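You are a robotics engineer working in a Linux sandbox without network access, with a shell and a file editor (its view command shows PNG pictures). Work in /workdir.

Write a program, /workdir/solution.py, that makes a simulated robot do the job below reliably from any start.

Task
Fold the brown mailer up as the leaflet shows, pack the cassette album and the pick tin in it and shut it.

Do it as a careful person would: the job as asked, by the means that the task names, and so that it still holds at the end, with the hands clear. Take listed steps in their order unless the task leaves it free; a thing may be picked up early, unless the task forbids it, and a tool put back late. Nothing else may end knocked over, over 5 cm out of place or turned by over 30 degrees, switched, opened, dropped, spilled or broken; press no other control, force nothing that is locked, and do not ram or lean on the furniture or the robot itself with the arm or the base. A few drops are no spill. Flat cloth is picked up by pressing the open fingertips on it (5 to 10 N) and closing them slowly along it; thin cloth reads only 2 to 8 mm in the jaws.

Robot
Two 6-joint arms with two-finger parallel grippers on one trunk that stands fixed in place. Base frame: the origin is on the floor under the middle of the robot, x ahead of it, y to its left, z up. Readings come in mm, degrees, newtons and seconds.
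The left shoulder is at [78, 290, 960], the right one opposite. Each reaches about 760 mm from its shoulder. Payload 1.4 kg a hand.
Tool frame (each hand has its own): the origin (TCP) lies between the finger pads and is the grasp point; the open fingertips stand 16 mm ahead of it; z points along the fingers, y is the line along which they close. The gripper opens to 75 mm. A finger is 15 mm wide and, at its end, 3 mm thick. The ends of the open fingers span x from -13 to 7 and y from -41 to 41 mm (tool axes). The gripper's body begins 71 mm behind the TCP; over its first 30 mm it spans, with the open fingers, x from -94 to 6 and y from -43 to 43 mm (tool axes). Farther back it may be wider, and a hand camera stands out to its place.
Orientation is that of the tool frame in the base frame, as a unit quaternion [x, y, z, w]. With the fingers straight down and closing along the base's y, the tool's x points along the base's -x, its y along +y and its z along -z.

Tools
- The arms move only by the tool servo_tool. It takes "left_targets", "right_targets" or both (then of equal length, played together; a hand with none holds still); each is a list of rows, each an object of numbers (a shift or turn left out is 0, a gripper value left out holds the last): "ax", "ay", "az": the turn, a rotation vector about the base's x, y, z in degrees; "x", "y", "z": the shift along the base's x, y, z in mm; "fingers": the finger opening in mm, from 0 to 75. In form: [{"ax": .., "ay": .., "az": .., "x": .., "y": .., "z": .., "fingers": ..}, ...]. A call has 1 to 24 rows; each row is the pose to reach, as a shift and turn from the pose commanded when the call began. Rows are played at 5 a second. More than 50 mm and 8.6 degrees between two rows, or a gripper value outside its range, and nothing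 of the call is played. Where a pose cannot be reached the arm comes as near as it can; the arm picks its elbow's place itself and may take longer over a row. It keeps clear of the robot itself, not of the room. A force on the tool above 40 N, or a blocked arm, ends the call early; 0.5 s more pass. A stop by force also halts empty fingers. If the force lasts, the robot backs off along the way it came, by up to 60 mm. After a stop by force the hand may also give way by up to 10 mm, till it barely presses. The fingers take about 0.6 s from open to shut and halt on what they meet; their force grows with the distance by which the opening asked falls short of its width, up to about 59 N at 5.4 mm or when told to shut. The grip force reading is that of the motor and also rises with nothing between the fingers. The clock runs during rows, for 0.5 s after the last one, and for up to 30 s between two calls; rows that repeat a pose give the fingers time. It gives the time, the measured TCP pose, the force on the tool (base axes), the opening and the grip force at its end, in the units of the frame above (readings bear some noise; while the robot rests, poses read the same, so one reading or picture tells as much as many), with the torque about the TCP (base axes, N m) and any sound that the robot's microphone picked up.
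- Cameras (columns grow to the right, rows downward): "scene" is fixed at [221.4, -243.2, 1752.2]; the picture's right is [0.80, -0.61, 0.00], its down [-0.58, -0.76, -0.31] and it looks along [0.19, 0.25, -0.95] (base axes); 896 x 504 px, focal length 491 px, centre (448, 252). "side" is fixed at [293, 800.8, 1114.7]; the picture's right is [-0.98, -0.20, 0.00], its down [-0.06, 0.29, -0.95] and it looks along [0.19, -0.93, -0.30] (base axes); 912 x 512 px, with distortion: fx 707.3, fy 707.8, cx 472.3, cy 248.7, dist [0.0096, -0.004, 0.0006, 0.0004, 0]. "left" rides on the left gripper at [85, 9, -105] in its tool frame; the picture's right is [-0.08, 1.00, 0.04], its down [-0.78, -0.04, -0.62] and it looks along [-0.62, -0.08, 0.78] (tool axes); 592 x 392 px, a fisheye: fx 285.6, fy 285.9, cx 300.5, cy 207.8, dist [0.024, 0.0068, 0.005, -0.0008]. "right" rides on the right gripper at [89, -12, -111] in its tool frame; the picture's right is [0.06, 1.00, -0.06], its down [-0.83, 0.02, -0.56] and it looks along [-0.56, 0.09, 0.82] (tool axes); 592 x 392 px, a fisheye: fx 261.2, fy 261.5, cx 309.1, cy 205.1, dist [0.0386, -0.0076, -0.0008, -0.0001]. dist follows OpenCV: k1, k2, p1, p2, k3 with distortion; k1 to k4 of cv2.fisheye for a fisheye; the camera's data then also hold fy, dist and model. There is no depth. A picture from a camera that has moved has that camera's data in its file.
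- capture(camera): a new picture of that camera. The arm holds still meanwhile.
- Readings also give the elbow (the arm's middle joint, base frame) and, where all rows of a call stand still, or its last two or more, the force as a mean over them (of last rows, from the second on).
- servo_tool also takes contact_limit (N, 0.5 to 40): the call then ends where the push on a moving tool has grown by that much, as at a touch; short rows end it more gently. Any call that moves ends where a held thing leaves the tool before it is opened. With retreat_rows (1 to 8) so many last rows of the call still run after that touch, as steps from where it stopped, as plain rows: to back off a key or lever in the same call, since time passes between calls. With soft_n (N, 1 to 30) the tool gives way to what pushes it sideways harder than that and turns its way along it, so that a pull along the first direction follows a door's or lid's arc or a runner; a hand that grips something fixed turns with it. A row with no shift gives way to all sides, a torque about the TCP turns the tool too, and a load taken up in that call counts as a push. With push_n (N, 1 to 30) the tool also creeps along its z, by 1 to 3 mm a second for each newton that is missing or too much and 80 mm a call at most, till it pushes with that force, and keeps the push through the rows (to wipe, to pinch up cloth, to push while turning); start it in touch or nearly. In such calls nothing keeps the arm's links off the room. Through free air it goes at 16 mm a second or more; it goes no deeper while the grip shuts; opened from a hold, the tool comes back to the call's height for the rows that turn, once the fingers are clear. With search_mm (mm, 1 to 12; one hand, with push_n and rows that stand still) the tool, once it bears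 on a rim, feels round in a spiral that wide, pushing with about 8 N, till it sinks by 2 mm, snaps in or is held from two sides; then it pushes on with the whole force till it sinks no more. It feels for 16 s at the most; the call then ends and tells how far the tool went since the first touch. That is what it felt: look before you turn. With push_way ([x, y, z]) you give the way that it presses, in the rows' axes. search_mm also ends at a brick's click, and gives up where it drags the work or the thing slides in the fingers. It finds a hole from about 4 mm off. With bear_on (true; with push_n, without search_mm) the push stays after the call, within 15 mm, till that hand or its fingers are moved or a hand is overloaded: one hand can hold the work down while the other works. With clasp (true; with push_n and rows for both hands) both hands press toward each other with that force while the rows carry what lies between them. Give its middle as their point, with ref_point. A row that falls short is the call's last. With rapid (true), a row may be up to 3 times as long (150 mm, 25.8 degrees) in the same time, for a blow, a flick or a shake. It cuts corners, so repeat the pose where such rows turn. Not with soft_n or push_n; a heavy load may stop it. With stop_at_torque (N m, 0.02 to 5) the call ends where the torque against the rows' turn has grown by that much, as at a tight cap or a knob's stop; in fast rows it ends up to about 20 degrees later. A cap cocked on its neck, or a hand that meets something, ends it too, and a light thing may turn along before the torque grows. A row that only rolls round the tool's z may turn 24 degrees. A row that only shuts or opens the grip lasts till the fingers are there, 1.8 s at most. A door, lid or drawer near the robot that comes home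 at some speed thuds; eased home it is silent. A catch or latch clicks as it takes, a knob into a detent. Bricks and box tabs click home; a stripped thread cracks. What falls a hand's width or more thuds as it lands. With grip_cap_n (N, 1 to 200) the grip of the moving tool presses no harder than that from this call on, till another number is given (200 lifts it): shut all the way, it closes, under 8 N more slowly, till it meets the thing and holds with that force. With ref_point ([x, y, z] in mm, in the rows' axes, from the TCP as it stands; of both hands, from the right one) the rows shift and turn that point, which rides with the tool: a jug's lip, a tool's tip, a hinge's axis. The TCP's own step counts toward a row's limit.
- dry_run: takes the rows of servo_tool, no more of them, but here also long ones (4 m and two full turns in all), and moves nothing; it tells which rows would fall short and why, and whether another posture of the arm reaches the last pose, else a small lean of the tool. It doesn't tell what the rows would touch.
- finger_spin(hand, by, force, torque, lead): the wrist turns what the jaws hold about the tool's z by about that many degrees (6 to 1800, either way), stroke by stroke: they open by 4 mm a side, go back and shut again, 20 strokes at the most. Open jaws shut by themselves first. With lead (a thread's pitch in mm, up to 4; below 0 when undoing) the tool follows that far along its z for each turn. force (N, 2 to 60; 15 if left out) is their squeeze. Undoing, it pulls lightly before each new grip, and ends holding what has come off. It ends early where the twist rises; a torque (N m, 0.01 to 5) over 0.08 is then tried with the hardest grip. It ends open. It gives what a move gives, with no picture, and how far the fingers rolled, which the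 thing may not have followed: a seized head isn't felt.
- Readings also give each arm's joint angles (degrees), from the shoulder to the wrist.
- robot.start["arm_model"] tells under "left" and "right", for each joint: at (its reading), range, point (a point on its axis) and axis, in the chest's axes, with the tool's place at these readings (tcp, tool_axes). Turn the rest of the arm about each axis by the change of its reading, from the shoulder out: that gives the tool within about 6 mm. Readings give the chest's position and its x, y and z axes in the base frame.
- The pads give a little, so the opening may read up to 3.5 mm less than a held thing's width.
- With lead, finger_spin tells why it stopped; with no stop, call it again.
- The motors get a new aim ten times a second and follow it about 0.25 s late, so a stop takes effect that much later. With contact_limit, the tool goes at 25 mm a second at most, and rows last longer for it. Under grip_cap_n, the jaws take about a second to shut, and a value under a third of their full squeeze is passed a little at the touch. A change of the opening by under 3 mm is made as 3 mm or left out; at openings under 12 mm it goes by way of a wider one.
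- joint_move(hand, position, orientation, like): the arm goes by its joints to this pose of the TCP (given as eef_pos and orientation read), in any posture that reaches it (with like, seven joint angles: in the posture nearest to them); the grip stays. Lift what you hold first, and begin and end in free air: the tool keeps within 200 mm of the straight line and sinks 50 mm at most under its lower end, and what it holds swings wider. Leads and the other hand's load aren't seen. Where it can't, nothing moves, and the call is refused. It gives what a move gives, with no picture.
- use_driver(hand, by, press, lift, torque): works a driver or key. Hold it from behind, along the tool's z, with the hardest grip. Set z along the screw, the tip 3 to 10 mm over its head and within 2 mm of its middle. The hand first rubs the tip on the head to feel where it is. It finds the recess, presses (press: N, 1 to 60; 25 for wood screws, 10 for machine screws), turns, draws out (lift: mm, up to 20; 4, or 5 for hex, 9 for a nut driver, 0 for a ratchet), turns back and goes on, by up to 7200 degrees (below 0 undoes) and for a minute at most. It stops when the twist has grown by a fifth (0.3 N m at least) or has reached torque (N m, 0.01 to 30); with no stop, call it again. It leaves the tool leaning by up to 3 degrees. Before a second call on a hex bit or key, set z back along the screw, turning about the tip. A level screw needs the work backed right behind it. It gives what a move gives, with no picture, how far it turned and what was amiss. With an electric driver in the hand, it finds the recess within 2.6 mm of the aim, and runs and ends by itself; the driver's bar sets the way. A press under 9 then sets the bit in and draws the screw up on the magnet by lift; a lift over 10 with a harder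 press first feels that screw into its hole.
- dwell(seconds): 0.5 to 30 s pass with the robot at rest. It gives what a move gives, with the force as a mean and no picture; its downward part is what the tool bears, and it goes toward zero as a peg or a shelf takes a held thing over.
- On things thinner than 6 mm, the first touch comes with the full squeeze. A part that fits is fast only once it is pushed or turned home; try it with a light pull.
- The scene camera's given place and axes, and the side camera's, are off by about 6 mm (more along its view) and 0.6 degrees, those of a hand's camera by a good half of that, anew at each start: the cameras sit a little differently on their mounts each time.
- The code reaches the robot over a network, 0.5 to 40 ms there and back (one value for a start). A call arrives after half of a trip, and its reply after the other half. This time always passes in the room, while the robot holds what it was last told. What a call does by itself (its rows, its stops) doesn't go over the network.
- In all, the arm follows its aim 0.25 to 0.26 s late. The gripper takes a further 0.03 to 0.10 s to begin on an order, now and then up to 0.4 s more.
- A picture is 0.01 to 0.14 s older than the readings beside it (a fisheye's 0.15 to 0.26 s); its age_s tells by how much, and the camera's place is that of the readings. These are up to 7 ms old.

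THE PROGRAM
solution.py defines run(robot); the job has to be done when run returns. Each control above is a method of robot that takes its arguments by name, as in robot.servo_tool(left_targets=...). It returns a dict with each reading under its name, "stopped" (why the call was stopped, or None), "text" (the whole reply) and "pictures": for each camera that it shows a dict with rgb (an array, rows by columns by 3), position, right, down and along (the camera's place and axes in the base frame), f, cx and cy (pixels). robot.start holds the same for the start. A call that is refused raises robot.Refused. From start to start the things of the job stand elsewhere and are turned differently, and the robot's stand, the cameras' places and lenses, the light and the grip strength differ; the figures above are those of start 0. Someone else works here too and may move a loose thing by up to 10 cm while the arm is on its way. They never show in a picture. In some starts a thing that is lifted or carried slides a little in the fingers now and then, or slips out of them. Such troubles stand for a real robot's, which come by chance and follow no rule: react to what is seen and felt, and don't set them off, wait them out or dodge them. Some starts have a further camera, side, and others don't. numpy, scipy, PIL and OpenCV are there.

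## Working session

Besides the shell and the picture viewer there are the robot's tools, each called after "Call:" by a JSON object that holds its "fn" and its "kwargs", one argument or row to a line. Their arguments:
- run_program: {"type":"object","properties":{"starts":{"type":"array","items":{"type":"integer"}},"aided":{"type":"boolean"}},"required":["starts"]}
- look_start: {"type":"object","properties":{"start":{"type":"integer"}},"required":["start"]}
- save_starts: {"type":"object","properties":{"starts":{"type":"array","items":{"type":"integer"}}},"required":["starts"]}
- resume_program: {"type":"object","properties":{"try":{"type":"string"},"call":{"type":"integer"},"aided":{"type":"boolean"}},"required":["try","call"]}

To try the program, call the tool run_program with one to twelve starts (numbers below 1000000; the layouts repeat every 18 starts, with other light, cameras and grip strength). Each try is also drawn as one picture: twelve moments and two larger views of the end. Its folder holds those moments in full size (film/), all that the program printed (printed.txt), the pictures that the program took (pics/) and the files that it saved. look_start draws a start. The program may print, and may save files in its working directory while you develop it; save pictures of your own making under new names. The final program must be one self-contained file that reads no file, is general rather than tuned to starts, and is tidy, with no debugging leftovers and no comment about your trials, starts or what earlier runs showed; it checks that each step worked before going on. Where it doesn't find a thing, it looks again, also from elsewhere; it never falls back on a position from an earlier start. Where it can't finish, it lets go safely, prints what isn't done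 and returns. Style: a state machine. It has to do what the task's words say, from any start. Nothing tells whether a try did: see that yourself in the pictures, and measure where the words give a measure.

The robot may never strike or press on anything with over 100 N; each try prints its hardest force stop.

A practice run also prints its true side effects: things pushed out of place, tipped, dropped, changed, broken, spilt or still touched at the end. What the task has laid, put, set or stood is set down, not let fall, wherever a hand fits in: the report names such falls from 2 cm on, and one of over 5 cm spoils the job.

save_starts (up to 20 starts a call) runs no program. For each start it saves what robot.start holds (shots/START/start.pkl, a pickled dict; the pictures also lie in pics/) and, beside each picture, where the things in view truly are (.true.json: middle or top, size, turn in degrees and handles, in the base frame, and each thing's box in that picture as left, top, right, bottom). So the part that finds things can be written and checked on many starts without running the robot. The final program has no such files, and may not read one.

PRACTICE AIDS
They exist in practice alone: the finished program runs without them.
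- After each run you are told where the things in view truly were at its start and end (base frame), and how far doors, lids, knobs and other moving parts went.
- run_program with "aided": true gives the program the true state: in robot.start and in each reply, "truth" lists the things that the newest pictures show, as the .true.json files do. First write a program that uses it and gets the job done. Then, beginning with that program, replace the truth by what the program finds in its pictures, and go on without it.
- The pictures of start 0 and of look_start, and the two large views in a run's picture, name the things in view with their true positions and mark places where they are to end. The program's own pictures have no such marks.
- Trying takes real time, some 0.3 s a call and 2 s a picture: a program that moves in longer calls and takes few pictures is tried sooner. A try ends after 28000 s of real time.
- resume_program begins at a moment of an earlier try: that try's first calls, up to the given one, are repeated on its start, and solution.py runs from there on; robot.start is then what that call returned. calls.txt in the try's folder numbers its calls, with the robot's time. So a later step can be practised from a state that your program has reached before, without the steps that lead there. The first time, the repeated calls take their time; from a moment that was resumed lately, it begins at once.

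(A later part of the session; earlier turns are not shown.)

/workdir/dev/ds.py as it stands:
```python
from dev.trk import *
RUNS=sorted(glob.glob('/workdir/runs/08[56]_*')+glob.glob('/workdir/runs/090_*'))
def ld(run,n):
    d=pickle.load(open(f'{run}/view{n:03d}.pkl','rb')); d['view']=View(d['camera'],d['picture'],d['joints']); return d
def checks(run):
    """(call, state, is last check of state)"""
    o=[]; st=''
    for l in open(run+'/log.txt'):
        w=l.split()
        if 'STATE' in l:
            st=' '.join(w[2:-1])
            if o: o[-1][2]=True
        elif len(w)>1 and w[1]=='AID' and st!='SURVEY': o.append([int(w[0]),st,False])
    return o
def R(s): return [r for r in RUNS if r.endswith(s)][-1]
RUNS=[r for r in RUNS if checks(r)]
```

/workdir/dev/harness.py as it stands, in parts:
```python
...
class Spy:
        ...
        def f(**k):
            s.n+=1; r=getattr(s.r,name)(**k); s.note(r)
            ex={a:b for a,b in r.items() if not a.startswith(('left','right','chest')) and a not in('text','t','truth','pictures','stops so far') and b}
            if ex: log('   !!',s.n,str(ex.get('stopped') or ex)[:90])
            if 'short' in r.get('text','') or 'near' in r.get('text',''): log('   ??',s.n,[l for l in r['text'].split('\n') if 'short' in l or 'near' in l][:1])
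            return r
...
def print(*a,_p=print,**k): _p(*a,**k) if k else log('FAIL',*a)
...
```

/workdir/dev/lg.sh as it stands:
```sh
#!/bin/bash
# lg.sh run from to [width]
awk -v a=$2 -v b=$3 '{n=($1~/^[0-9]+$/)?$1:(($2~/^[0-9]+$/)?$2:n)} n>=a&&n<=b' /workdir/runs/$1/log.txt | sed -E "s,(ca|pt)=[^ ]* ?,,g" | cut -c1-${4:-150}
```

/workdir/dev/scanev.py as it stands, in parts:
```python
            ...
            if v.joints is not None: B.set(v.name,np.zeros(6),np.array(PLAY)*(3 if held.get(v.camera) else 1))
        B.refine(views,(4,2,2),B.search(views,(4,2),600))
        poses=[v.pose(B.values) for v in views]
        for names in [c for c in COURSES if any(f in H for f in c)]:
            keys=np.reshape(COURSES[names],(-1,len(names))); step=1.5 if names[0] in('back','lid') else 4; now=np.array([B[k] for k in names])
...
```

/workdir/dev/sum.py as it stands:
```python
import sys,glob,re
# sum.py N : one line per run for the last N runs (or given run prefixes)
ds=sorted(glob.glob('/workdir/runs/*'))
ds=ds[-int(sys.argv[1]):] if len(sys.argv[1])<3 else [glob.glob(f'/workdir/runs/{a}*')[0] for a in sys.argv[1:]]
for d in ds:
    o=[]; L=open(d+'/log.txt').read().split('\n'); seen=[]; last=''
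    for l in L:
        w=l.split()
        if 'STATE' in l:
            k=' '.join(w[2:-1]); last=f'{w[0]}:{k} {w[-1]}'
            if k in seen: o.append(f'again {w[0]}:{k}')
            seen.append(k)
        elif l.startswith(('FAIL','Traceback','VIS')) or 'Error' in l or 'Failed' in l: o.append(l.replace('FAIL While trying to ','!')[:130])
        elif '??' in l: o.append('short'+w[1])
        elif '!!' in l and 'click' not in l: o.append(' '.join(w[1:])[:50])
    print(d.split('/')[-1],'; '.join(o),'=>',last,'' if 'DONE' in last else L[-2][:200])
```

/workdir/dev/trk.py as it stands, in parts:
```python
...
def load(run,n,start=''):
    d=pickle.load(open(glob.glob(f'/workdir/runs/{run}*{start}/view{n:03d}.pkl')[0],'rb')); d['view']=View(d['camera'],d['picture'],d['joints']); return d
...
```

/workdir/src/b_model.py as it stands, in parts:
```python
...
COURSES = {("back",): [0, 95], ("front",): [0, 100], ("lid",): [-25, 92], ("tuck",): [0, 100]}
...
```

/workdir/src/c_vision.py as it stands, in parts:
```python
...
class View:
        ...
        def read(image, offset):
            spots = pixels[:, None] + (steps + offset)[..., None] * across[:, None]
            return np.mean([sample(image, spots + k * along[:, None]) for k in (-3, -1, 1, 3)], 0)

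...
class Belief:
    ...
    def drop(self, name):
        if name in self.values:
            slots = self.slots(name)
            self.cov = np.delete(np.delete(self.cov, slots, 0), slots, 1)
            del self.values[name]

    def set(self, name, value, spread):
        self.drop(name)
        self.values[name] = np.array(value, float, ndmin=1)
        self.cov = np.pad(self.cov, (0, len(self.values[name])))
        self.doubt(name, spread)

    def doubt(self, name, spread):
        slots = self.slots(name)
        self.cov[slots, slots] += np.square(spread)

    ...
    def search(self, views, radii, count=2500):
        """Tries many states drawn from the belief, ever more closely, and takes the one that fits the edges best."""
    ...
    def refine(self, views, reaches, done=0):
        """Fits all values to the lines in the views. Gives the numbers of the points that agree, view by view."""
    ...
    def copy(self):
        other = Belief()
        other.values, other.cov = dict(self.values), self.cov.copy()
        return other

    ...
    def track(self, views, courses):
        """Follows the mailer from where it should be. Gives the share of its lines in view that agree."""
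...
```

Call:
{"fn": "run_program", "kwargs": {
  "starts": [1,9,6,4,7,11],
  "aided": true
}}

```text
start 1: the program ran to its end; ended at 724 s after 390 calls; force stops 0; side effects: none; picture: runs/091_start1/film.png
truly, at the start (base frame, mm): brown mailer middle [449.0, -113.0, 750.0], turned -90.0 degrees; cassette album middle [571.0, 206.0, 782.0], turned -89.0 degrees; brown mailer inside top [453.0, -113.0, 751.0], turned -90.0 degrees; pick tin middle [613.0, -450.0, 756.0], turned -142.0 degrees; brown mailer right inner wall middle [451.0, -301.0, 750.0], turned to 0.0 degrees (shut 90.0, open 0.0); brown mailer right front ear middle [363.0, -228.0, 750.0], turned to -0.0 degrees (shut 90.0, open 0.0); brown mailer right wall top middle [450.0, -268.0, 750.0], turned to 0.0 degrees (shut 90.0, open 0.0); brown mailer right outer wall middle [450.0, -235.0, 750.0], turned to -0.0 degrees (shut 90.0, open 0.0); brown mailer left inner wall middle [447.0, 75.0, 750.0], turned to 0.0 degrees (shut 90.0, open 0.0); hi-hat stand top cymbal middle [382.0, 816.0, 869.0], slid to -0.0 (shut 0.0, open 28.0); brown mailer left wall top middle [448.0, 42.0, 750.0], turned to 0.0 degrees (shut 90.0, open 0.0)
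truly, at the end (base frame, mm): brown mailer middle [429.0, -28.0, 750.0], turned -86.0 degrees; cassette album middle [449.0, -25.0, 760.0], turned -86.0 degrees; brown mailer inside top [433.0, -27.0, 751.0], turned -86.0 degrees; pick tin middle [443.0, -29.0, 776.0], turned -177.0 degrees; brown mailer left wall top middle [423.0, 60.0, 810.0], turned to 93.9 degrees (shut 90.0, open 0.0); brown mailer right wall top middle [435.0, -115.0, 810.0], turned to 79.9 degrees (shut 90.0, open 0.0); brown mailer left outer wall middle [423.0, 64.0, 780.0], turned to 89.6 degrees (shut 90.0, open 0.0); brown mailer left lid wing middle [424.0, 53.0, 785.0], turned to 89.0 degrees (shut 90.0, open 0.0); brown mailer left back ear middle [455.0, 62.0, 778.0], turned to 89.5 degrees (shut 90.0, open 0.0); brown mailer left inner wall middle [423.0, 57.0, 780.0], turned to 85.5 degrees (shut 90.0, open 0.0); brown mailer right outer wall middle [435.0, -119.0, 780.0], turned to 89.6 degrees (shut 90.0, open 0.0); brown mailer left front ear middle [390.0, 58.0, 779.0], turned to 89.5 degrees (shut 90.0, open 0.0); brown mailer right inner wall middle [435.0, -112.0, 781.0], turned to 99.3 degrees (shut 90.0, open 0.0); brown mailer right lid wing middle [434.0, -108.0, 785.0], turned to 89.0 degrees (shut 90.0, open 0.0); brown mailer right front ear middle [402.0, -118.0, 779.0], turned to 89.5 degrees (shut 90.0, open 0.0); brown mailer right back ear middle [467.0, -113.0, 778.0], turned to 89.5 degrees (shut 90.0, open 0.0)
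truly, parts that move: brown mailer right inner wall turns from 90 (shut) to 0 (open) degrees: 0 at the start, -3.7 to 109.8 on the way, 99.3 at the end; brown mailer right front ear turns from 90 (shut) to 0 (open) degrees: -0 at the start, -42.6 to 155.4 on the way, 89.5 at the end; brown mailer right wall top turns from 90 (shut) to 0 (open) degrees: 0 at the start, 0 to 103.7 on the way, 79.9 at the end; brown mailer right outer wall turns from 90 (shut) to 0 (open) degrees: -0 at the start, -0 to 90.4 on the way, 89.6 at the end; brown mailer left inner wall turns from 90 (shut) to 0 (open) degrees: 0 at the start, -3.2 to 107.8 on the way, 85.5 at the end; hi-hat stand top cymbal slides from 0 (shut) to 28 (open) mm: -0 at the start, -0 to -0 on the way, -0 at the end; brown mailer left wall top turns from 90 (shut) to 0 (open) degrees: 0 at the start, 0 to 101.6 on the way, 93.9 at the end; brown mailer front wall turns from 90 (shut) to 0 (open) degrees: 0 at the start, 0 to 150.5 on the way, 89.2 at the end

start 9: the program ran to its end; ended at 708 s after 379 calls; force stops 0; side effects: none; picture: runs/091_start9/film.png
truly, at the start (base frame, mm): brown mailer middle [417.0, -45.0, 744.0], turned -89.0 degrees; cassette album middle [451.0, 272.0, 779.0], turned -82.0 degrees; brown mailer inside top [421.0, -45.0, 745.0], turned -89.0 degrees; pick tin middle [508.0, -384.0, 751.0], turned -33.0 degrees; brown mailer right front ear middle [332.0, -167.0, 744.0], turned to -0.0 degrees (shut 90.0, open 0.0); brown mailer right outer wall middle [418.0, -175.0, 744.0], turned to -0.0 degrees (shut 90.0, open 0.0); brown mailer right wall top middle [419.0, -209.0, 744.0], turned to 0.0 degrees (shut 90.0, open 0.0); brown mailer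 right inner wall middle [419.0, -242.0, 744.0], turned to 0.0 degrees (shut 90.0, open 0.0); brown mailer left front ear middle [330.0, 76.0, 744.0], turned to -0.0 degrees (shut 90.0, open 0.0); brown mailer front wall middle [330.0, -45.0, 744.0], turned to 0.0 degrees (shut 90.0, open 0.0); brown mailer left wall top middle [416.0, 119.0, 744.0], turned to 0.0 degrees (shut 90.0, open 0.0); brown mailer left outer wall middle [416.0, 85.0, 744.0], turned to -0.0 degrees (shut 90.0, open 0.0); brown mailer right back ear middle [505.0, -165.0, 744.0], turned to 0.0 degrees (shut 90.0, open 0.0); brown mailer left inner wall middle [415.0, 152.0, 744.0], turned to 0.0 degrees (shut 90.0, open 0.0); brown mailer back wall middle [505.0, -44.0, 744.0], turned to -0.0 degrees (shut 90.0, open 0.0); brown mailer left back ear middle [503.0, 77.0, 744.0], turned to 0.0 degrees (shut 90.0, open 0.0)
truly, at the end (base frame, mm): brown mailer middle [411.0, -8.0, 744.0], turned -92.0 degrees; cassette album middle [426.0, -14.0, 754.0], turned -91.0 degrees; brown mailer inside top [415.0, -8.0, 745.0], turned -92.0 degrees; pick tin middle [416.0, -9.0, 771.0], turned -2.0 degrees; brown mailer left wall top middle [415.0, 88.0, 805.0], turned to 81.1 degrees (shut 90.0, open 0.0); brown mailer right wall top middle [408.0, -104.0, 805.0], turned to 80.9 degrees (shut 90.0, open 0.0); brown mailer left outer wall middle [415.0, 91.0, 774.0], turned to 89.6 degrees (shut 90.0, open 0.0); brown mailer right outer wall middle [407.0, -107.0, 774.0], turned to 89.6 degrees (shut 90.0, open 0.0); brown mailer left inner wall middle [415.0, 84.0, 776.0], turned to 98.1 degrees (shut 90.0, open 0.0); brown mailer left lid wing middle [415.0, 80.0, 780.0], turned to 89.0 degrees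 (shut 90.0, open 0.0); brown mailer left back ear middle [446.0, 87.0, 772.0], turned to 89.5 degrees (shut 90.0, open 0.0); brown mailer right inner wall middle [408.0, -100.0, 776.0], turned to 98.4 degrees (shut 90.0, open 0.0); brown mailer right lid wing middle [408.0, -96.0, 780.0], turned to 89.0 degrees (shut 90.0, open 0.0); brown mailer left front ear middle [383.0, 89.0, 773.0], turned to 89.5 degrees (shut 90.0, open 0.0); brown mailer right back ear middle [439.0, -105.0, 772.0], turned to 89.5 degrees (shut 90.0, open 0.0); brown mailer right front ear middle [375.0, -103.0, 773.0], turned to 89.5 degrees (shut 90.0, open 0.0)
truly, parts that move: brown mailer right front ear turns from 90 (shut) to 0 (open) degrees: -0 at the start, -41.7 to 154.1 on the way, 89.5 at the end; brown mailer right outer wall turns from 90 (shut) to 0 (open) degrees: -0 at the start, -0 to 90.4 on the way, 89.6 at the end; brown mailer right wall top turns from 90 (shut) to 0 (open) degrees: 0 at the start, 0 to 103.3 on the way, 80.9 at the end; brown mailer right inner wall turns from 90 (shut) to 0 (open) degrees: 0 at the start, -3.6 to 107.4 on the way, 98.4 at the end; brown mailer left front ear turns from 90 (shut) to 0 (open) degrees: -0 at the start, -41.7 to 154.6 on the way, 89.5 at the end; brown mailer front wall turns from 90 (shut) to 0 (open) degrees: 0 at the start, 0 to 150.3 on the way, 89.2 at the end; brown mailer left wall top turns from 90 (shut) to 0 (open) degrees: 0 at the start, 0 to 103.2 on the way, 81.1 at the end; brown mailer left outer wall turns from 90 (shut) to 0 (open) degrees: -0 at the start, -0 to 90.4 on the way, 89.6 at the end

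start 6: the program ran to its end; ended at 763 s after 412 calls; force stops 0; side effects: none; picture: runs/091_start6/film.png
truly, at the start (base frame, mm): brown mailer middle [367.0, 79.0, 749.0], turned -93.0 degrees; cassette album middle [459.0, 345.0, 782.0], turned -84.0 degrees; brown mailer inside top [371.0, 79.0, 750.0], turned -93.0 degrees; pick tin middle [443.0, -272.0, 755.0], turned -27.0 degrees; brown mailer right front ear middle [273.0, -32.0, 749.0], turned to -0.0 degrees (shut 90.0, open 0.0); brown mailer right wall top middle [358.0, -77.0, 749.0], turned to 0.0 degrees (shut 90.0, open 0.0); brown mailer right outer wall middle [360.0, -44.0, 749.0], turned to -0.0 degrees (shut 90.0, open 0.0); brown mailer right inner wall middle [356.0, -109.0, 749.0], turned to 0.0 degrees (shut 90.0, open 0.0); brown mailer front wall middle [279.0, 84.0, 749.0], turned to 0.0 degrees (shut 90.0, open 0.0); brown mailer right back ear middle [447.0, -42.0, 749.0], turned to 0.0 degrees (shut 90.0, open 0.0); brown mailer left inner wall middle [377.0, 267.0, 749.0], turned to 0.0 degrees (shut 90.0, open 0.0); brown mailer back wall middle [455.0, 74.0, 749.0], turned to -0.0 degrees (shut 90.0, open 0.0); brown mailer left wall top middle [375.0, 235.0, 749.0], turned to 0.0 degrees (shut 90.0, open 0.0); brown mailer left front ear middle [286.0, 200.0, 749.0], turned to -0.0 degrees (shut 90.0, open 0.0); brown mailer right lid wing middle [537.0, -34.0, 749.0], turned to 0.0 degrees (shut 90.0, open 0.0); brown mailer left outer wall middle [373.0, 202.0, 749.0], turned to -0.0 degrees (shut 90.0, open 0.0)
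truly, at the end (base frame, mm): brown mailer middle [397.0, 2.0, 749.0], turned -91.0 degrees; cassette album middle [417.0, 3.0, 759.0], turned -91.0 degrees; brown mailer inside top [401.0, 2.0, 750.0], turned -91.0 degrees; pick tin middle [400.0, 2.0, 775.0], turned -1.0 degrees; brown mailer left wall top middle [399.0, 92.0, 808.0], turned to 79.8 degrees (shut 90.0, open 0.0); brown mailer right wall top middle [395.0, -88.0, 808.0], turned to 80.1 degrees (shut 90.0, open 0.0); brown mailer left outer wall middle [399.0, 96.0, 779.0], turned to 89.6 degrees (shut 90.0, open 0.0); brown mailer left inner wall middle [399.0, 89.0, 780.0], turned to 99.4 degrees (shut 90.0, open 0.0); brown mailer left lid wing middle [399.0, 85.0, 785.0], turned to 88.9 degrees (shut 90.0, open 0.0); brown mailer left back ear middle [431.0, 92.0, 777.0], turned to 89.5 degrees (shut 90.0, open 0.0); brown mailer right outer wall middle [395.0, -91.0, 779.0], turned to 89.6 degrees (shut 90.0, open 0.0); brown mailer left front ear middle [366.0, 93.0, 777.0], turned to 89.5 degrees (shut 90.0, open 0.0); brown mailer right inner wall middle [395.0, -84.0, 780.0], turned to 99.1 degrees (shut 90.0, open 0.0); brown mailer right lid wing middle [395.0, -80.0, 785.0], turned to 88.9 degrees (shut 90.0, open 0.0); brown mailer right back ear middle [427.0, -89.0, 777.0], turned to 89.5 degrees (shut 90.0, open 0.0); brown mailer right front ear middle [362.0, -87.0, 777.0], turned to 89.5 degrees (shut 90.0, open 0.0)
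truly, parts that move: brown mailer right front ear turns from 90 (shut) to 0 (open) degrees: -0 at the start, -24.9 to 154 on the way, 89.5 at the end; brown mailer right wall top turns from 90 (shut) to 0 (open) degrees: 0 at the start, 0 to 100.8 on the way, 80.1 at the end; brown mailer right outer wall turns from 90 (shut) to 0 (open) degrees: -0 at the start, -0 to 90.5 on the way, 89.6 at the end; brown mailer right inner wall turns from 90 (shut) to 0 (open) degrees: 0 at the start, -1.3 to 110.3 on the way, 99.1 at the end; brown mailer front wall turns from 90 (shut) to 0 (open) degrees: 0 at the start, 0 to 145.4 on the way, 89.3 at the end; brown mailer right back ear turns from 90 (shut) to 0 (open) degrees: 0 at the start, -15.1 to 153.3 on the way, 89.5 at the end; brown mailer left inner wall turns from 90 (shut) to 0 (open) degrees: 0 at the start, -3.5 to 109.9 on the way, 99.4 at the end; brown mailer back wall turns from 90 (shut) to 0 (open) degrees: -0 at the start, -0 to 142 on the way, 90.8 at the end

start 4: the program ran to its end; ended at 725 s after 388 calls; force stops 0; side effects: none; picture: runs/091_start4/film.png
truly, at the start (base frame, mm): brown mailer middle [359.0, -17.0, 748.0], turned -107.0 degrees; cassette album middle [485.0, 283.0, 784.0], turned -102.0 degrees; brown mailer inside top [363.0, -18.0, 750.0], turned -107.0 degrees; pick tin middle [513.0, -402.0, 755.0], turned 149.0 degrees; brown mailer left front ear middle [313.0, 127.0, 748.0], turned to -0.0 degrees (shut 90.0, open 0.0); brown mailer left outer wall middle [398.0, 110.0, 748.0], turned to -0.0 degrees (shut 90.0, open 0.0); brown mailer front wall middle [276.0, 9.0, 748.0], turned to 0.0 degrees (shut 90.0, open 0.0); brown mailer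 left wall top middle [408.0, 142.0, 748.0], turned to 0.0 degrees (shut 90.0, open 0.0); brown mailer left inner wall middle [418.0, 173.0, 748.0], turned to 0.0 degrees (shut 90.0, open 0.0); brown mailer right outer wall middle [320.0, -143.0, 748.0], turned to -0.0 degrees (shut 90.0, open 0.0); brown mailer right wall top middle [310.0, -175.0, 748.0], turned to 0.0 degrees (shut 90.0, open 0.0); brown mailer right front ear middle [240.0, -110.0, 748.0], turned to -0.0 degrees (shut 90.0, open 0.0); brown mailer left back ear middle [478.0, 76.0, 748.0], turned to 0.0 degrees (shut 90.0, open 0.0); brown mailer right inner wall middle [300.0, -206.0, 748.0], turned to 0.0 degrees (shut 90.0, open 0.0); brown mailer right back ear middle [404.0, -161.0, 748.0], turned to 0.0 degrees (shut 90.0, open 0.0); brown mailer back wall middle [443.0, -43.0, 748.0], turned to -0.0 degrees (shut 90.0, open 0.0)
truly, at the end (base frame, mm): brown mailer middle [408.0, -12.0, 748.0], turned -90.0 degrees; cassette album middle [424.0, -15.0, 758.0], turned -91.0 degrees; brown mailer inside top [412.0, -12.0, 750.0], turned -90.0 degrees; pick tin middle [406.0, -17.0, 774.0], turned 179.0 degrees; brown mailer left wall top middle [408.0, 87.0, 809.0], turned to 79.8 degrees (shut 90.0, open 0.0); brown mailer right wall top middle [408.0, -111.0, 809.0], turned to 80.7 degrees (shut 90.0, open 0.0); brown mailer left outer wall middle [408.0, 90.0, 778.0], turned to 89.6 degrees (shut 90.0, open 0.0); brown mailer left inner wall middle [408.0, 83.0, 780.0], turned to 99.4 degrees (shut 90.0, open 0.0); brown mailer left lid wing middle [408.0, 79.0, 784.0], turned to 89.0 degrees (shut 90.0, open 0.0); brown mailer left back ear middle [439.0, 87.0, 776.0], turned to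 89.5 degrees (shut 90.0, open 0.0); brown mailer left front ear middle [376.0, 87.0, 777.0], turned to 89.5 degrees (shut 90.0, open 0.0); brown mailer right outer wall middle [408.0, -114.0, 778.0], turned to 89.6 degrees (shut 90.0, open 0.0); brown mailer right inner wall middle [408.0, -107.0, 780.0], turned to 98.5 degrees (shut 90.0, open 0.0); brown mailer right lid wing middle [408.0, -103.0, 784.0], turned to 89.0 degrees (shut 90.0, open 0.0); brown mailer right front ear middle [375.0, -111.0, 777.0], turned to 89.5 degrees (shut 90.0, open 0.0); brown mailer right back ear middle [439.0, -111.0, 776.0], turned to 89.5 degrees (shut 90.0, open 0.0)
truly, parts that move: brown mailer left front ear turns from 90 (shut) to 0 (open) degrees: -0 at the start, -33.4 to 157 on the way, 89.5 at the end; brown mailer left outer wall turns from 90 (shut) to 0 (open) degrees: -0 at the start, -0 to 90.4 on the way, 89.6 at the end; brown mailer front wall turns from 90 (shut) to 0 (open) degrees: 0 at the start, 0 to 148.3 on the way, 89.2 at the end; brown mailer left wall top turns from 90 (shut) to 0 (open) degrees: 0 at the start, 0 to 102.1 on the way, 79.8 at the end; brown mailer left inner wall turns from 90 (shut) to 0 (open) degrees: 0 at the start, -3.7 to 107.9 on the way, 99.4 at the end; brown mailer right outer wall turns from 90 (shut) to 0 (open) degrees: -0 at the start, -0 to 90.4 on the way, 89.6 at the end; brown mailer right wall top turns from 90 (shut) to 0 (open) degrees: 0 at the start, 0 to 100.5 on the way, 80.7 at the end; brown mailer right front ear turns from 90 (shut) to 0 (open) degrees: -0 at the start, -33.4 to 155.5 on the way, 89.5 at the end

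start 7: the program ran to its end; ended at 677 s after 362 calls; force stops 0; side effects: none; picture: runs/091_start7/film.png
truly, at the start (base frame, mm): brown mailer middle [359.0, -78.0, 732.0], turned -80.0 degrees; cassette album middle [421.0, 233.0, 763.0], turned -89.0 degrees; brown mailer inside top [363.0, -77.0, 734.0], turned -80.0 degrees; pick tin middle [465.0, -437.0, 738.0], turned 109.0 degrees; brown mailer left front ear middle [256.0, 28.0, 732.0], turned to -0.0 degrees (shut 90.0, open 0.0); brown mailer right outer wall middle [381.0, -207.0, 732.0], turned to -0.0 degrees (shut 90.0, open 0.0); brown mailer right front ear middle [296.0, -212.0, 732.0], turned to -0.0 degrees (shut 90.0, open 0.0); brown mailer right wall top middle [386.0, -239.0, 732.0], turned to 0.0 degrees (shut 90.0, open 0.0); brown mailer left outer wall middle [337.0, 51.0, 732.0], turned to -0.0 degrees (shut 90.0, open 0.0); brown mailer left wall top middle [332.0, 83.0, 732.0], turned to 0.0 degrees (shut 90.0, open 0.0); brown mailer left inner wall middle [327.0, 115.0, 732.0], turned to 0.0 degrees (shut 90.0, open 0.0); brown mailer right inner wall middle [392.0, -271.0, 732.0], turned to 0.0 degrees (shut 90.0, open 0.0); brown mailer right back ear middle [463.0, -184.0, 732.0], turned to 0.0 degrees (shut 90.0, open 0.0); brown mailer front wall middle [275.0, -92.0, 732.0], turned to 0.0 degrees (shut 90.0, open 0.0); brown mailer left back ear middle [422.0, 56.0, 732.0], turned to 0.0 degrees (shut 90.0, open 0.0); brown mailer back wall middle [444.0, -64.0, 732.0], turned to -0.0 degrees (shut 90.0, open 0.0)
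truly, at the end (base frame, mm): brown mailer middle [396.0, -19.0, 732.0], turned -90.0 degrees; cassette album middle [411.0, -18.0, 743.0], turned -91.0 degrees; brown mailer inside top [400.0, -19.0, 734.0], turned -90.0 degrees; pick tin middle [404.0, -18.0, 759.0], turned 179.0 degrees; brown mailer left wall top middle [396.0, 78.0, 792.0], turned to 80.7 degrees (shut 90.0, open 0.0); brown mailer right wall top middle [396.0, -117.0, 792.0], turned to 80.0 degrees (shut 90.0, open 0.0); brown mailer left outer wall middle [396.0, 82.0, 762.0], turned to 89.6 degrees (shut 90.0, open 0.0); brown mailer left inner wall middle [396.0, 74.0, 763.0], turned to 98.5 degrees (shut 90.0, open 0.0); brown mailer left lid wing middle [396.0, 70.0, 767.0], turned to 89.0 degrees (shut 90.0, open 0.0); brown mailer left back ear middle [427.0, 78.0, 760.0], turned to 89.5 degrees (shut 90.0, open 0.0); brown mailer right outer wall middle [396.0, -120.0, 762.0], turned to 89.6 degrees (shut 90.0, open 0.0); brown mailer left front ear middle [365.0, 78.0, 761.0], turned to 89.5 degrees (shut 90.0, open 0.0); brown mailer right inner wall middle [396.0, -113.0, 763.0], turned to 99.2 degrees (shut 90.0, open 0.0); brown mailer right lid wing middle [396.0, -109.0, 767.0], turned to 89.0 degrees (shut 90.0, open 0.0); brown mailer right back ear middle [426.0, -117.0, 760.0], turned to 89.5 degrees (shut 90.0, open 0.0); brown mailer right front ear middle [364.0, -116.0, 761.0], turned to 89.5 degrees (shut 90.0, open 0.0)
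truly, parts that move: brown mailer left front ear turns from 90 (shut) to 0 (open) degrees: -0 at the start, -31.5 to 150 on the way, 89.5 at the end; brown mailer right outer wall turns from 90 (shut) to 0 (open) degrees: -0 at the start, -0 to 90.5 on the way, 89.6 at the end; brown mailer right front ear turns from 90 (shut) to 0 (open) degrees: -0 at the start, -31.5 to 153 on the way, 89.5 at the end; brown mailer right wall top turns from 90 (shut) to 0 (open) degrees: 0 at the start, 0 to 106.5 on the way, 80 at the end; brown mailer left outer wall turns from 90 (shut) to 0 (open) degrees: -0 at the start, -0 to 90.4 on the way, 89.6 at the end; brown mailer left wall top turns from 90 (shut) to 0 (open) degrees: 0 at the start, 0 to 103.7 on the way, 80.7 at the end; brown mailer left inner wall turns from 90 (shut) to 0 (open) degrees: 0 at the start, -3.3 to 109.5 on the way, 98.5 at the end; brown mailer right inner wall turns from 90 (shut) to 0 (open) degrees: 0 at the start, -3.7 to 108.7 on the way, 99.2 at the end

start 11: the program ran to its end; ended at 740 s after 403 calls; force stops 0; side effects: none; picture: runs/091_start11/film.png
truly, at the start (base frame, mm): brown mailer middle [304.0, 9.0, 733.0], turned -63.0 degrees; cassette album middle [381.0, 329.0, 765.0], turned -91.0 degrees; brown mailer inside top [308.0, 10.0, 735.0], turned -63.0 degrees; pick tin middle [459.0, -310.0, 739.0], turned 56.0 degrees; brown mailer right outer wall middle [358.0, -100.0, 733.0], turned to -0.0 degrees (shut 90.0, open 0.0); brown mailer left back ear middle [326.0, 148.0, 733.0], turned to 0.0 degrees (shut 90.0, open 0.0); brown mailer right front ear middle [283.0, -130.0, 733.0], turned to -0.0 degrees (shut 90.0, open 0.0);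 brown mailer right wall top middle [372.0, -127.0, 733.0], turned to 0.0 degrees (shut 90.0, open 0.0); brown mailer left outer wall middle [250.0, 117.0, 733.0], turned to -0.0 degrees (shut 90.0, open 0.0); brown mailer left wall top middle [237.0, 144.0, 733.0], turned to 0.0 degrees (shut 90.0, open 0.0); brown mailer right inner wall middle [385.0, -154.0, 733.0], turned to 0.0 degrees (shut 90.0, open 0.0); brown mailer back wall middle [378.0, 46.0, 733.0], turned to -0.0 degrees (shut 90.0, open 0.0); brown mailer left inner wall middle [223.0, 171.0, 733.0], turned to 0.0 degrees (shut 90.0, open 0.0); brown mailer front wall middle [231.0, -28.0, 733.0], turned to 0.0 degrees (shut 90.0, open 0.0); brown mailer left lid wing middle [406.0, 173.0, 733.0], turned to 0.0 degrees (shut 90.0, open 0.0); brown mailer right back ear middle [429.0, -58.0, 733.0], turned to 0.0 degrees (shut 90.0, open 0.0)
truly, at the end (base frame, mm): brown mailer middle [383.0, -4.0, 733.0], turned -89.0 degrees; cassette album middle [403.0, -3.0, 742.0], turned -89.0 degrees; brown mailer inside top [387.0, -4.0, 735.0], turned -89.0 degrees; pick tin middle [391.0, -2.0, 758.0], turned 0.0 degrees; brown mailer right wall top middle [385.0, -95.0, 788.0], turned to 80.5 degrees (shut 90.0, open 0.0); brown mailer left wall top middle [382.0, 86.0, 788.0], turned to 80.6 degrees (shut 90.0, open 0.0); brown mailer right outer wall middle [385.0, -98.0, 760.0], turned to 89.6 degrees (shut 90.0, open 0.0); brown mailer left outer wall middle [382.0, 90.0, 760.0], turned to 89.6 degrees (shut 90.0, open 0.0); brown mailer right inner wall middle [385.0, -91.0, 762.0], turned to 98.6 degrees (shut 90.0, open 0.0); brown mailer right lid wing middle [385.0, -87.0, 765.0], turned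 to 88.9 degrees (shut 90.0, open 0.0); brown mailer right front ear middle [354.0, -95.0, 759.0], turned to 89.5 degrees (shut 90.0, open 0.0); brown mailer right back ear middle [415.0, -94.0, 758.0], turned to 89.5 degrees (shut 90.0, open 0.0); brown mailer left back ear middle [412.0, 87.0, 758.0], turned to 89.5 degrees (shut 90.0, open 0.0); brown mailer left inner wall middle [382.0, 82.0, 762.0], turned to 98.5 degrees (shut 90.0, open 0.0); brown mailer left lid wing middle [382.0, 78.0, 765.0], turned to 88.9 degrees (shut 90.0, open 0.0); brown mailer left front ear middle [350.0, 86.0, 759.0], turned to 89.5 degrees (shut 90.0, open 0.0)
truly, parts that move: brown mailer right outer wall turns from 90 (shut) to 0 (open) degrees: -0 at the start, -0 to 90.7 on the way, 89.6 at the end; brown mailer left back ear turns from 90 (shut) to 0 (open) degrees: 0 at the start, -0.8 to 152.8 on the way, 89.5 at the end; brown mailer right front ear turns from 90 (shut) to 0 (open) degrees: -0 at the start, -27.9 to 155.8 on the way, 89.5 at the end; brown mailer right wall top turns from 90 (shut) to 0 (open) degrees: 0 at the start, -0.1 to 102.7 on the way, 80.5 at the end; brown mailer left outer wall turns from 90 (shut) to 0 (open) degrees: -0 at the start, -0 to 90.5 on the way, 89.6 at the end; brown mailer left wall top turns from 90 (shut) to 0 (open) degrees: 0 at the start, 0 to 105.6 on the way, 80.6 at the end; brown mailer right inner wall turns from 90 (shut) to 0 (open) degrees: 0 at the start, -3.2 to 105.1 on the way, 98.6 at the end; brown mailer back wall turns from 90 (shut) to 0 (open) degrees: -0 at the start, -0 to 141.4 on the way, 91.4 at the end
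```

```bash
cd /workdir; python3 dev/sum.py 6; for r in runs/091*; do tail -1 $r/log.txt | grep -o ' [FBLT]=[-0-9]*' | tr -d '\n'; echo; done; ls sc | wc -l; cat /tmp/s0.log /tmp/s1.log; grep -h click runs/091_start1/log.txt
```

```text
091_start1 again 317:FOLD_WING right; !fold the tuck flap: the left hand missed the tuck flap; again 356:BEND_TUCK left => 390:DONE t=724 
091_start11 again 53:HOOK_WING; again 71:HOOK_WING; short219; short281; again 369:FOLD_WING left => 403:DONE t=740 
091_start4 again 56:HOOK_WING => 388:DONE t=725 
091_start6 again 68:HOOK_WING; 328 stopped in row 5 (right hand): the held thing ; again 336:PACK tin => 412:DONE t=763 
091_start7  => 362:DONE t=677 
091_start9 again 55:HOOK_WING => 379:DONE t=708 
 F=89 B=90 L=91 T=88
 B=91 F=89 L=91 T=88
 F=89 B=91 L=91 T=88
 F=89 B=91 L=90 T=90
 F=89 B=91 L=92 T=88
 F=89 B=91 L=91 T=88
20
   !! 204 {'heard': 'click, click'}
   !! 261 {'heard': 'click, click'}
```

```bash
cd /workdir && cat > dev/scan2.py <<'P'
import pickle,glob,numpy as np,sys,os
D=[(os.path.basename(f)[:-4],e) for f in sorted(glob.glob('/workdir/sc/*.pkl')) for e in pickle.load(open(f,'rb'))]
# vis,px,py,s4,s2,lit,L,t1,t2,ln,facing,kind,own,dist
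def curve(e,col=3,base=0,dedupe=0,tint=0,skip=True,face=0,wk=(1,1,1)):
    R=np.nan_to_num(e['rec'].astype(np.float32),posinf=0,neginf=0); tot=np.zeros(len(R))
    for k,cam in enumerate(('left','right','scene')):
        if skip and e['held'].get(cam)=='front wall': continue
        r=R[:,k]; vis=(r[...,0]>0)&(r[...,5]>.99); s=r[...,col].copy()
        if tint and vis[-1].any():
            med=np.median(r[-1][vis[-1]][:,7:9],0); d=np.linalg.norm(r[...,7:9]-med,axis=-1); s=np.where(d<tint,s,np.minimum(s,0))
        w=vis*np.array(wk+(0,0))[r[...,11].astype(int)]
        if face: w=w*np.clip(np.abs(r[...,10])/face,0.2,1)
        if dedupe:
            for i in range(len(r)):
                p=r[i][vis[i]]; f=(491 if k==2 else 270)*dedupe/p[:,13]
                dd=np.hypot(p[:,1,None]-p[:,1],p[:,2,None]-p[:,2])/f[:,None]
                w[i][vis[i]]/=np.maximum(1-dd,0).sum(1)
        tot+=((s-base)*w).sum(1)
    return tot
def ev(show=0,**k):
    M={}
    for run,e in D:
        if e['names'][0] in('back',) and 0: continue
        c=curve(e,**k); d=np.abs(e['course']-e['course'][-1]).max(1); near=d<3*e['step']; far=d>4.5*e['step']
        key=e['st'].split()[0]+':'+e['names'][0].replace('left ','').replace('right ','')
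        M.setdefault(key,[]).append((c[near].max()-c[far].max(),run,e['n'],e['course'][-1],e['course'][far][c[far].argmax()]))
    a=np.array([x[0] for v in M.values() for x in v]); med=np.median(a)
    print(k,f'n={len(a)} med={med:.1f} neg={(a<0).sum()} <-.25med={(a<-.25*med).sum()} <.25med={(a<.25*med).sum()}')
    if show:
        for key,v in M.items():
            v.sort(key=lambda x:x[0]); print(f'  {key:28s}',np.round([x[0] for x in v[:4]],1),'med',round(np.median([x[0] for x in v]),1),v[0][1:3],v[0][3].round(),v[0][4].round())
P
python3 - <<'P'
from dev.scan2 import *
ev(1)
ev(base=.15); ev(tint=.3); ev(tint=.3,base=.15); ev(skip=False); ev(col=4); ev(face=.4); ev(dedupe=7)
P
```

```text
{} n=686 med=9.8 neg=79 <-.25med=47 <.25med=120
  HOOK_WING:wing               [-1.1 -1.   0.2  2. ] med 6.7 ('086_start12', 66) [36.] [59.]
  LIFT_LID:back                [32.5 36.6 38.5 40.1] med 43.6 ('090_start1', 83) [22.] [29.]
  LIFT_LID:lid                 [21.7 22.6 23.5 24.4] med 30.0 ('086_start16', 69) [-1.] [6.]
  LIFT_LID:wing                [4.6 4.8 5.1 6.4] med 8.7 ('090_start9', 70) [26.] [84.]
  FOLD_BACK:back               [30.2 53.3 54.9 58. ] med 69.8 ('086_start14', 80) [79.] [92.]
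  FOLD_BACK:lid                [34.6 42.2 44.  45.8] med 51.2 ('085_start11', 105) [1.] [8.]
  FOLD_BACK:back ear           [5.4 7.  7.1 7.2] med 11.2 ('090_start13', 95) [-5.] [23.]
  FOLD_BACK:wing               [1.6 4.  4.4 4.8] med 7.3 ('086_start14', 80) [23.] [76.]
  RAISE_FRONT:back             [41.5 43.1 47.8 52. ] med 59.8 ('086_start14', 95) [68.] [93.]
  RAISE_FRONT:front            [ 9.3 11.6 11.6 12. ] med 20.1 ('086_start16', 95) [56.] [4.]
  FOLD_FRONT:front             [21.6 22.3 22.6 23.2] med 30.9 ('090_start13', 122) [84.] [64.]
  FOLD_BACK_EAR:back ear       [2.3 5.9 9.  9.4] med 11.6 ('086_start4', 127) [-8.] [92.]
  FOLD_FRONT_EAR:front ear     [1.  2.8 3.7 4.9] med 7.6 ('090_start3', 130) [88.] [39.]
  HOOK_SIDE:outer              [1.3 2.9 3.4 3.5] med 5.8 ('086_start4', 241) [-0. 16.  0.] [10. 44.  2.]
  RAISE_SIDE:outer             [2.  2.4 2.6 3.6] med 5.8 ('090_start2', 214) [45. 42. -0.] [18. 44.  1.]
  LOCK_SIDE:back               [-60.7 -60.3 -59.8 -59.3] med 21.7 ('086_start2', 240) [63.] [86.]
  LOCK_SIDE:back ear           [-2.6 -2.5 -1.9 -1.8] med 0.8 ('085_start11', 308) [89.] [27.]
  LOCK_SIDE:outer              [-11.5  -9.3  -8.1  -5.6] med 7.0 ('090_start9', 301) [88. 79. 72.] [82. 77. 95.]
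  LOCK_SIDE:wing               [-12.6 -10.4  -9.3  -9.1] med -2.4 ('090_start3', 205) [21.] [92.]
  FOLD_WING:lid                [-3.7  7.2 11.8 13.7] med 25.7 ('085_start1', 305) [-5.] [4.]
  FOLD_WING:wing               [0.4 0.6 1.3 1.3] med 4.1 ('086_start14', 301) [89.] [39.]
  BEND_TUCK:lid                [-26.    1.4  14.5  27. ] med 30.3 ('085_start1', 351) [-9.] [4.]
  BEND_TUCK:tuck               [-11.2  -6.4  -2.3   3.8] med 11.1 ('086_start12', 349) [47.] [88.]
  SHUT_LID:lid                 [-2.6 -1.6  3.8  4. ] med 10.7 ('086_start7', 351) [91.] [84.]
  SHUT_LID:tuck                [ 2.2  2.9  9.3 10.5] med 15.7 ('086_start16', 352) [88.] [68.]
{'base': 0.15} n=686 med=10.4 neg=63 <-.25med=42 <.25med=108
{'tint': 0.3} n=686 med=9.0 neg=73 <-.25med=47 <.25med=118
{'tint': 0.3, 'base': 0.15} n=686 med=9.3 neg=65 <-.25med=39 <.25med=119
{'skip': False} n=686 med=10.5 neg=74 <-.25med=45 <.25med=117
{'col': 4} n=686 med=12.3 neg=74 <-.25med=45 <.25med=116
{'face': 0.4} n=686 med=6.8 neg=89 <-.25med=42 <.25med=147Traceback (most recent call last):
  File "<stdin>", line 3, in <module>
  File "/workdir/dev/scan2.py", line 24, in ev
    c=curve(e,**k); d=np.abs(e['course']-e['course'][-1]).max(1); near=d<3*e['step']; far=d>4.5*e['step']
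  File "/workdir/dev/scan2.py", line 17, in curve
    w[i][vis[i]]/=np.maximum(1-dd,0).sum(1)
numpy._core._exceptions._UFuncOutputCastingError: Cannot cast ufunc 'divide' output from dtype('float64') to dtype('int64') with casting rule 'same_kind'
```

```bash
cd /workdir && python3 - <<'P'
s=open('dev/scanev.py').read()
s=s.replace("""        B.refine(views,(4,2,2),B.search(views,(4,2),600))
""","""        if max(B['left outer'],B['right outer'])>85: B.set('back',88,2); B.set('front',88,2)
        for v in views: B.drop(v.name)
        B.doubt('lid',3); B.doubt('place',[2,2,1]); drop=B.drop; B.drop=lambda n: None if n.startswith('view') else drop(n)
        B.track(views,[('lid',)] if st.startswith(('FOLD_W','BEND')) else [])
""").replace("for names in [c for c in COURSES if any(f in H for f in c)]:","for names in [c for c in COURSES if any(f in H for f in c) and (c[0] not in('back','front','lid') or 'SHUT' in st)]:")
open('dev/scanev.py','w').write(s)
s=open('dev/ds.py').read().replace("/090_*","/09[01]_*"); open('dev/ds.py','w').write(s)
s=open('dev/scan2.py').read().replace("wk+(0,0))","wk+(0,0.))"); open('dev/scan2.py','w').write(s)
P
(python3 -m dev.scanev 0 > /tmp/s0.log 2>&1 &) ; time python3 -m dev.scanev 1; sleep 10; cat /tmp/s0.log; dev/lg.sh runs/091_start11 30 95 170 2>/dev/null || cat dev/lg.sh
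```

```text
real	8m18.561s
user	8m13.036s
sys	0m1.277s
```

```bash
cd /workdir && cat dev/lg.sh; dev/lg.sh 091_start11 35 92 150
```

```text
#!/bin/bash
# lg.sh run from to [width]
awk -v a=$2 -v b=$3 '{n=($1~/^[0-9]+$/)?$1:(($2~/^[0-9]+$/)?$2:n)} n>=a&&n<=b' /workdir/runs/$1/log.txt | sed -E "s,(ca|pt)=[^ ]* ?,,g" | cut -c1-${4:-150}
35 travel l(149 54 16) g75 e(-2 -1 1) F(0 0 1)  
36 pin l(152 55 2) g75 e(1 0 -1) F(-5 8 27)  bm=[308,7,733]-64/0
37 travel r(166 98 18) g40 e(0 0 0) F(0 0 0)  
40 AID (-0.0 0.1 -0.0) [71] 
41 hook r(165 99 3) g40 e(-2 2 1) F(-4 0 10)  
42 hook r(163 102 4) g40 e(-3 2 1) F(0 0 5)  
43 hook r(163 103 3) g40 e(-3 1 1) F(-4 0 9)  
44 hook r(163 105 3) g40 e(-4 0 1) F(-4 0 9)  
45 hook r(164 107 3) g40 e(-3 0 1) F(1 0 10)  
46 hook r(161 110 1) g40 e(-5 0 -1) F(-3 1 7)  
47 hook r(161 103 2) g41 e(-5 -6 1) F(1 7 8)  
48 hook r(168 71 44) g40 e(2 -15 4) F(1 0 -1)  
49 hook r(167 113 39) g40 e(1 -3 -1) F(3 0 0)  
50 unpin l(159 51 67) g75 e(9 -7 6) F(-1 1 -1)  bm=[311,7,733]-64/0
53 AID (0.2 -0.2 -0.0) [120] 
53 STATE HOOK_WING t=85
54 travel l(155 53 14) g75 e(3 -2 -1) F(0 0 1)  
55 pin l(150 56 2) g75 e(-1 1 -1) F(-2 4 18)  bm=[312,6,733]-64/0
56 travel r(167 98 19) g40 e(0 -1 1) F(0 0 1)  
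59 AID (-0.7 0.7 -0.1) [69] 
60 hook r(161 101 3) g40 e(-5 3 1) F(1 0 11)  
61 hook r(162 103 3) g40 e(-4 3 1) F(-5 0 8)  
62 hook r(162 107 3) g40 e(-4 4 1) F(1 -1 10)  
63 hook r(163 108 3) g40 e(-3 3 0) F(-3 0 10)  
64 hook r(162 110 1) g40 e(-4 3 -1) F(3 0 10)  
65 hook r(162 103 2) g40 e(-4 -6 1) F(1 7 9)  
66 hook r(168 73 47) g40 e(2 -13 7) F(-3 0 0)  rlw=5
67 hook r(164 115 38) g40 e(-2 -1 -3) F(4 0 0)  
68 unpin l(154 52 68) g75 e(5 -5 6) F(0 0 -1)  
71 AID (-0.5 0.6 -0.1) [117] 
71 STATE HOOK_WING t=114
72 travel l(151 58 17) g75 e(0 3 2) F(0 0 1)  
73 pin l(151 52 2) g75 e(-1 -3 -1) F(-2 11 27)  bm=[316,4,733]-64/0
74 travel r(165 96 18) g40 e(-2 -2 -1) F(-1 0 1)  
77 AID (-0.2 0.2 -0.2) [68] 
78 hook r(165 103 3) g40 e(-1 6 1) F(0 -1 11)  rlw=0
79 hook r(165 106 3) g40 e(-1 6 1) F(1 0 12)  bm=[316,3,733]-64/0
80 hook r(165 107 3) g40 e(-1 5 0) F(2 1 12)  
81 hook r(165 111 1) g40 e(-1 6 -2) F(-3 0 7)  rlw=4
82 hook r(165 104 3) g41 e(-1 -6 2) F(-1 6 7)  
83 hook r(168 81 44) g40 e(1 -5 4) F(-2 2 -1)  rlw=66
84 hook r(168 120 38) g40 e(2 3 -2) F(4 0 -1)  rlw=32
85 unpin l(152 48 64) g75 e(4 -8 2) F(0 1 -2)  bm=[318,1,733]-64/0
88 AID (0.1 0.0 -0.2) [107] 
88 STATE LIFT_LID t=142
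89 travel l(-12 54 15) g64 e(0 -1 0) F(0 0 1)  
90 pin l(-15 59 2) g64 e(-3 4 -1) F(0 3 29)  
91 travel r(165 135 18) g37 e(3 6 1) F(-3 -1 1)  
92 take_wing r(158 98 16) g37 e(-4 -2 -1) F(3 2 0)  
```

```bash
cd /workdir && python3 - <<'P'
from dev.scan2 import *
ev(1)
ev(base=.15); ev(tint=.3); ev(tint=.3,base=.15); ev(skip=False); ev(col=4); ev(face=.4); ev(dedupe=7); ev(col=4,base=.15,skip=False); ev(col=4,base=.15,skip=False,dedupe=7); ev(col=4,base=.15,skip=False,tint=.3)
P
```

```text
{} n=601 med=7.4 neg=62 <-.25med=33 <.25med=93
  HOOK_WING:wing               [-3.3 -0.9  0.3  1.1] med 6.3 ('091_start7', 53) [21.] [71.]
  LIFT_LID:wing                [4.6 4.8 5.1 5.3] med 8.5 ('090_start9', 70) [26.] [84.]
  FOLD_BACK:back ear           [5.2 6.6 7.1 7.2] med 10.8 ('090_start13', 95) [-5.] [23.]
  FOLD_BACK:wing               [1.6 4.1 4.2 4.5] med 7.3 ('086_start14', 80) [23.] [76.]
  FOLD_BACK_EAR:back ear       [2.  6.3 7.8 8.1] med 11.5 ('086_start4', 127) [-8.] [92.]
  FOLD_FRONT_EAR:front ear     [1.  3.  3.4 4.7] med 7.6 ('090_start3', 130) [88.] [39.]
  HOOK_SIDE:outer              [1.4 3.  3.4 3.5] med 6.3 ('086_start4', 241) [-0. 16.  0.] [10. 44.  2.]
  RAISE_SIDE:outer             [2.2 2.2 2.6 3. ] med 6.4 ('085_start10', 234) [46. 21.  1.] [34. 43.  1.]
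  LOCK_SIDE:back ear           [-3.4 -2.8 -2.5 -1.9] med 6.9 ('091_start9', 283) [89.] [-10.]
  LOCK_SIDE:outer              [-9.6 -8.6 -4.1 -2.7] med 5.1 ('090_start9', 301) [88. 79. 72.] [82. 77. 95.]
  LOCK_SIDE:wing               [-8.  -7.2 -7.  -6.9] med -0.2 ('086_start14', 248) [13.] [71.]
  FOLD_WING:wing               [-4.9 -1.7 -1.6 -1.4] med 3.9 ('091_start6', 367) [86.] [-2.]
  BEND_TUCK:tuck               [-2.6  0.5  4.9  6.3] med 10.8 ('090_start13', 348) [46.] [100.]
  SHUT_LID:lid                 [ 7.7  8.7 14.9 17.1] med 27.1 ('086_start14', 348) [85.] [92.]
  SHUT_LID:tuck                [11.  14.9 15.4 15.5] med 24.8 ('086_start2', 381) [50.] [12.]
{'base': 0.15} n=601 med=8.1 neg=34 <-.25med=14 <.25med=68
{'tint': 0.3} n=601 med=6.6 neg=55 <-.25med=30 <.25med=97
{'tint': 0.3, 'base': 0.15} n=601 med=7.3 neg=35 <-.25med=16 <.25med=81
{'skip': False} n=601 med=7.8 neg=48 <-.25med=32 <.25med=90
{'col': 4} n=601 med=9.6 neg=51 <-.25med=25 <.25med=85
{'face': 0.4} n=601 med=5.0 neg=77 <-.25med=39 <.25med=128
{'dedupe': 7} n=601 med=5.1 neg=59 <-.25med=27 <.25med=94
{'col': 4, 'base': 0.15, 'skip': False} n=601 med=11.0 neg=21 <-.25med=7 <.25med=64
{'col': 4, 'base': 0.15, 'skip': False, 'dedupe': 7} n=601 med=8.5 neg=15 <-.25med=3 <.25med=53
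{'col': 4, 'base': 0.15, 'skip': False, 'tint': 0.3} n=601 med=9.9 neg=26 <-.25med=7 <.25med=76
```

```bash
cd /workdir && python3 - <<'P'
from dev.scan2 import *
k=dict(col=4,skip=False)
ev(base=.2,**k); ev(base=.25,**k); ev(base=.3,**k); ev(base=.2,wk=(1,1,0),**k); ev(base=.2,wk=(1,1,.5),**k); ev(base=.2,face=.25,**k); ev(base=.2,dedupe=4,**k); ev(1,base=.2,dedupe=7,**k); ev(base=.25,dedupe=7,**k)
P
```

```text
{'base': 0.2, 'col': 4, 'skip': False} n=601 med=11.0 neg=19 <-.25med=6 <.25med=60
{'base': 0.25, 'col': 4, 'skip': False} n=601 med=11.0 neg=16 <-.25med=2 <.25med=52
{'base': 0.3, 'col': 4, 'skip': False} n=601 med=10.9 neg=15 <-.25med=3 <.25med=47
{'base': 0.2, 'wk': (1, 1, 0), 'col': 4, 'skip': False} n=601 med=9.3 neg=19 <-.25med=7 <.25med=61
{'base': 0.2, 'wk': (1, 1, 0.5), 'col': 4, 'skip': False} n=601 med=10.5 neg=17 <-.25med=3 <.25med=54
{'base': 0.2, 'face': 0.25, 'col': 4, 'skip': False} n=601 med=9.1 neg=17 <-.25med=4 <.25med=51
{'base': 0.2, 'dedupe': 4, 'col': 4, 'skip': False} n=601 med=10.4 neg=16 <-.25med=2 <.25med=60
{'base': 0.2, 'dedupe': 7, 'col': 4, 'skip': False} n=601 med=8.7 neg=12 <-.25med=3 <.25med=54
  HOOK_WING:wing               [1.3 4.6 4.7 6.1] med 9.6 ('086_start17', 50) [29.] [55.]
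  LIFT_LID:wing                [4.1 6.1 6.4 6.5] med 10.7 ('085_start1', 62) [33.] [51.]
  FOLD_BACK:back ear           [6.9 7.6 7.8 8.3] med 11.3 ('090_start13', 95) [-5.] [27.]
  FOLD_BACK:wing               [5.4 6.3 6.9 7.6] med 9.5 ('090_start0', 80) [26.] [71.]
  FOLD_BACK_EAR:back ear       [7.5 8.1 8.2 8.3] med 11.1 ('086_start5', 174) [88.] [67.]
  FOLD_FRONT_EAR:front ear     [3.5 4.2 4.6 5. ] med 7.7 ('086_start12', 181) [90.] [71.]
  HOOK_SIDE:outer              [3.3 3.4 3.5 3.9] med 6.7 ('086_start4', 241) [-0. 16.  0.] [10. 44.  2.]
  RAISE_SIDE:outer             [2.6 3.6 3.8 3.8] med 7.7 ('085_start10', 234) [46. 21.  1.] [34. 43.  1.]
  LOCK_SIDE:back ear           [-1.2 -1.  -0.3  0.2] med 5.1 ('090_start9', 301) [85.] [59.]
  LOCK_SIDE:outer              [-3.4 -1.  -0.6 -0.3] med 12.7 ('090_start9', 301) [88. 79. 72.] [82. 77. 95.]
  LOCK_SIDE:wing               [-2.4 -2.3 -1.  -1. ] med 4.0 ('086_start8', 286) [22.] [47.]
  FOLD_WING:wing               [-0.6  0.1  0.9  1. ] med 4.4 ('085_start1', 305) [91.] [71.]
  BEND_TUCK:tuck               [1.  1.3 1.6 1.7] med 6.3 ('085_start1', 351) [48.] [96.]
  SHUT_LID:lid                 [ 3.6  5.   7.2 10. ] med 17.8 ('086_start14', 348) [85.] [92.]
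  SHUT_LID:tuck                [ 5.6  9.1  9.9 10.6] med 15.6 ('086_start2', 381) [50.] [84.]
{'base': 0.25, 'dedupe': 7, 'col': 4, 'skip': False} n=601 med=8.7 neg=12 <-.25med=1 <.25med=51
```

```bash
cd /workdir && python3 - <<'P'
import glob,pickle,cv2,numpy as np
ims=[]
for r in ['091_start1','091_start9','091_start6','091_start4','091_start7','091_start11']:
    d=pickle.load(open(f'runs/{r}/view002.pkl','rb')); ims.append(d['picture']['rgb'][20:420,130:750,::-1])
cv2.imwrite('v/a.png',np.vstack([np.hstack(ims[i:i+2]) for i in (0,2,4)]))
print([ (k,t['name']) for k,t in d['truth'].items() if 'mailer' not in t['name']])
P
ls runs/091_start1 | grep view | head -30 | tr '\n' ' '
```

```text
[('ca', 'cassette album'), ('pt', 'pick tin'), ('sdsts', 'snare drum second tension screw')]
view002.pkl view003.pkl view004.pkl view006.pkl view007.pkl view009.pkl view010.pkl view012.pkl view013.pkl view015.pkl view016.pkl view018.pkl view019.pkl view021.pkl view022.pkl view023.pkl view032.pkl view033.pkl view034.pkl view038.pkl view039.pkl view040.pkl view051.pkl view052.pkl view053.pkl view064.pkl view065.pkl view066.pkl view070.pkl view071.pkl 
```

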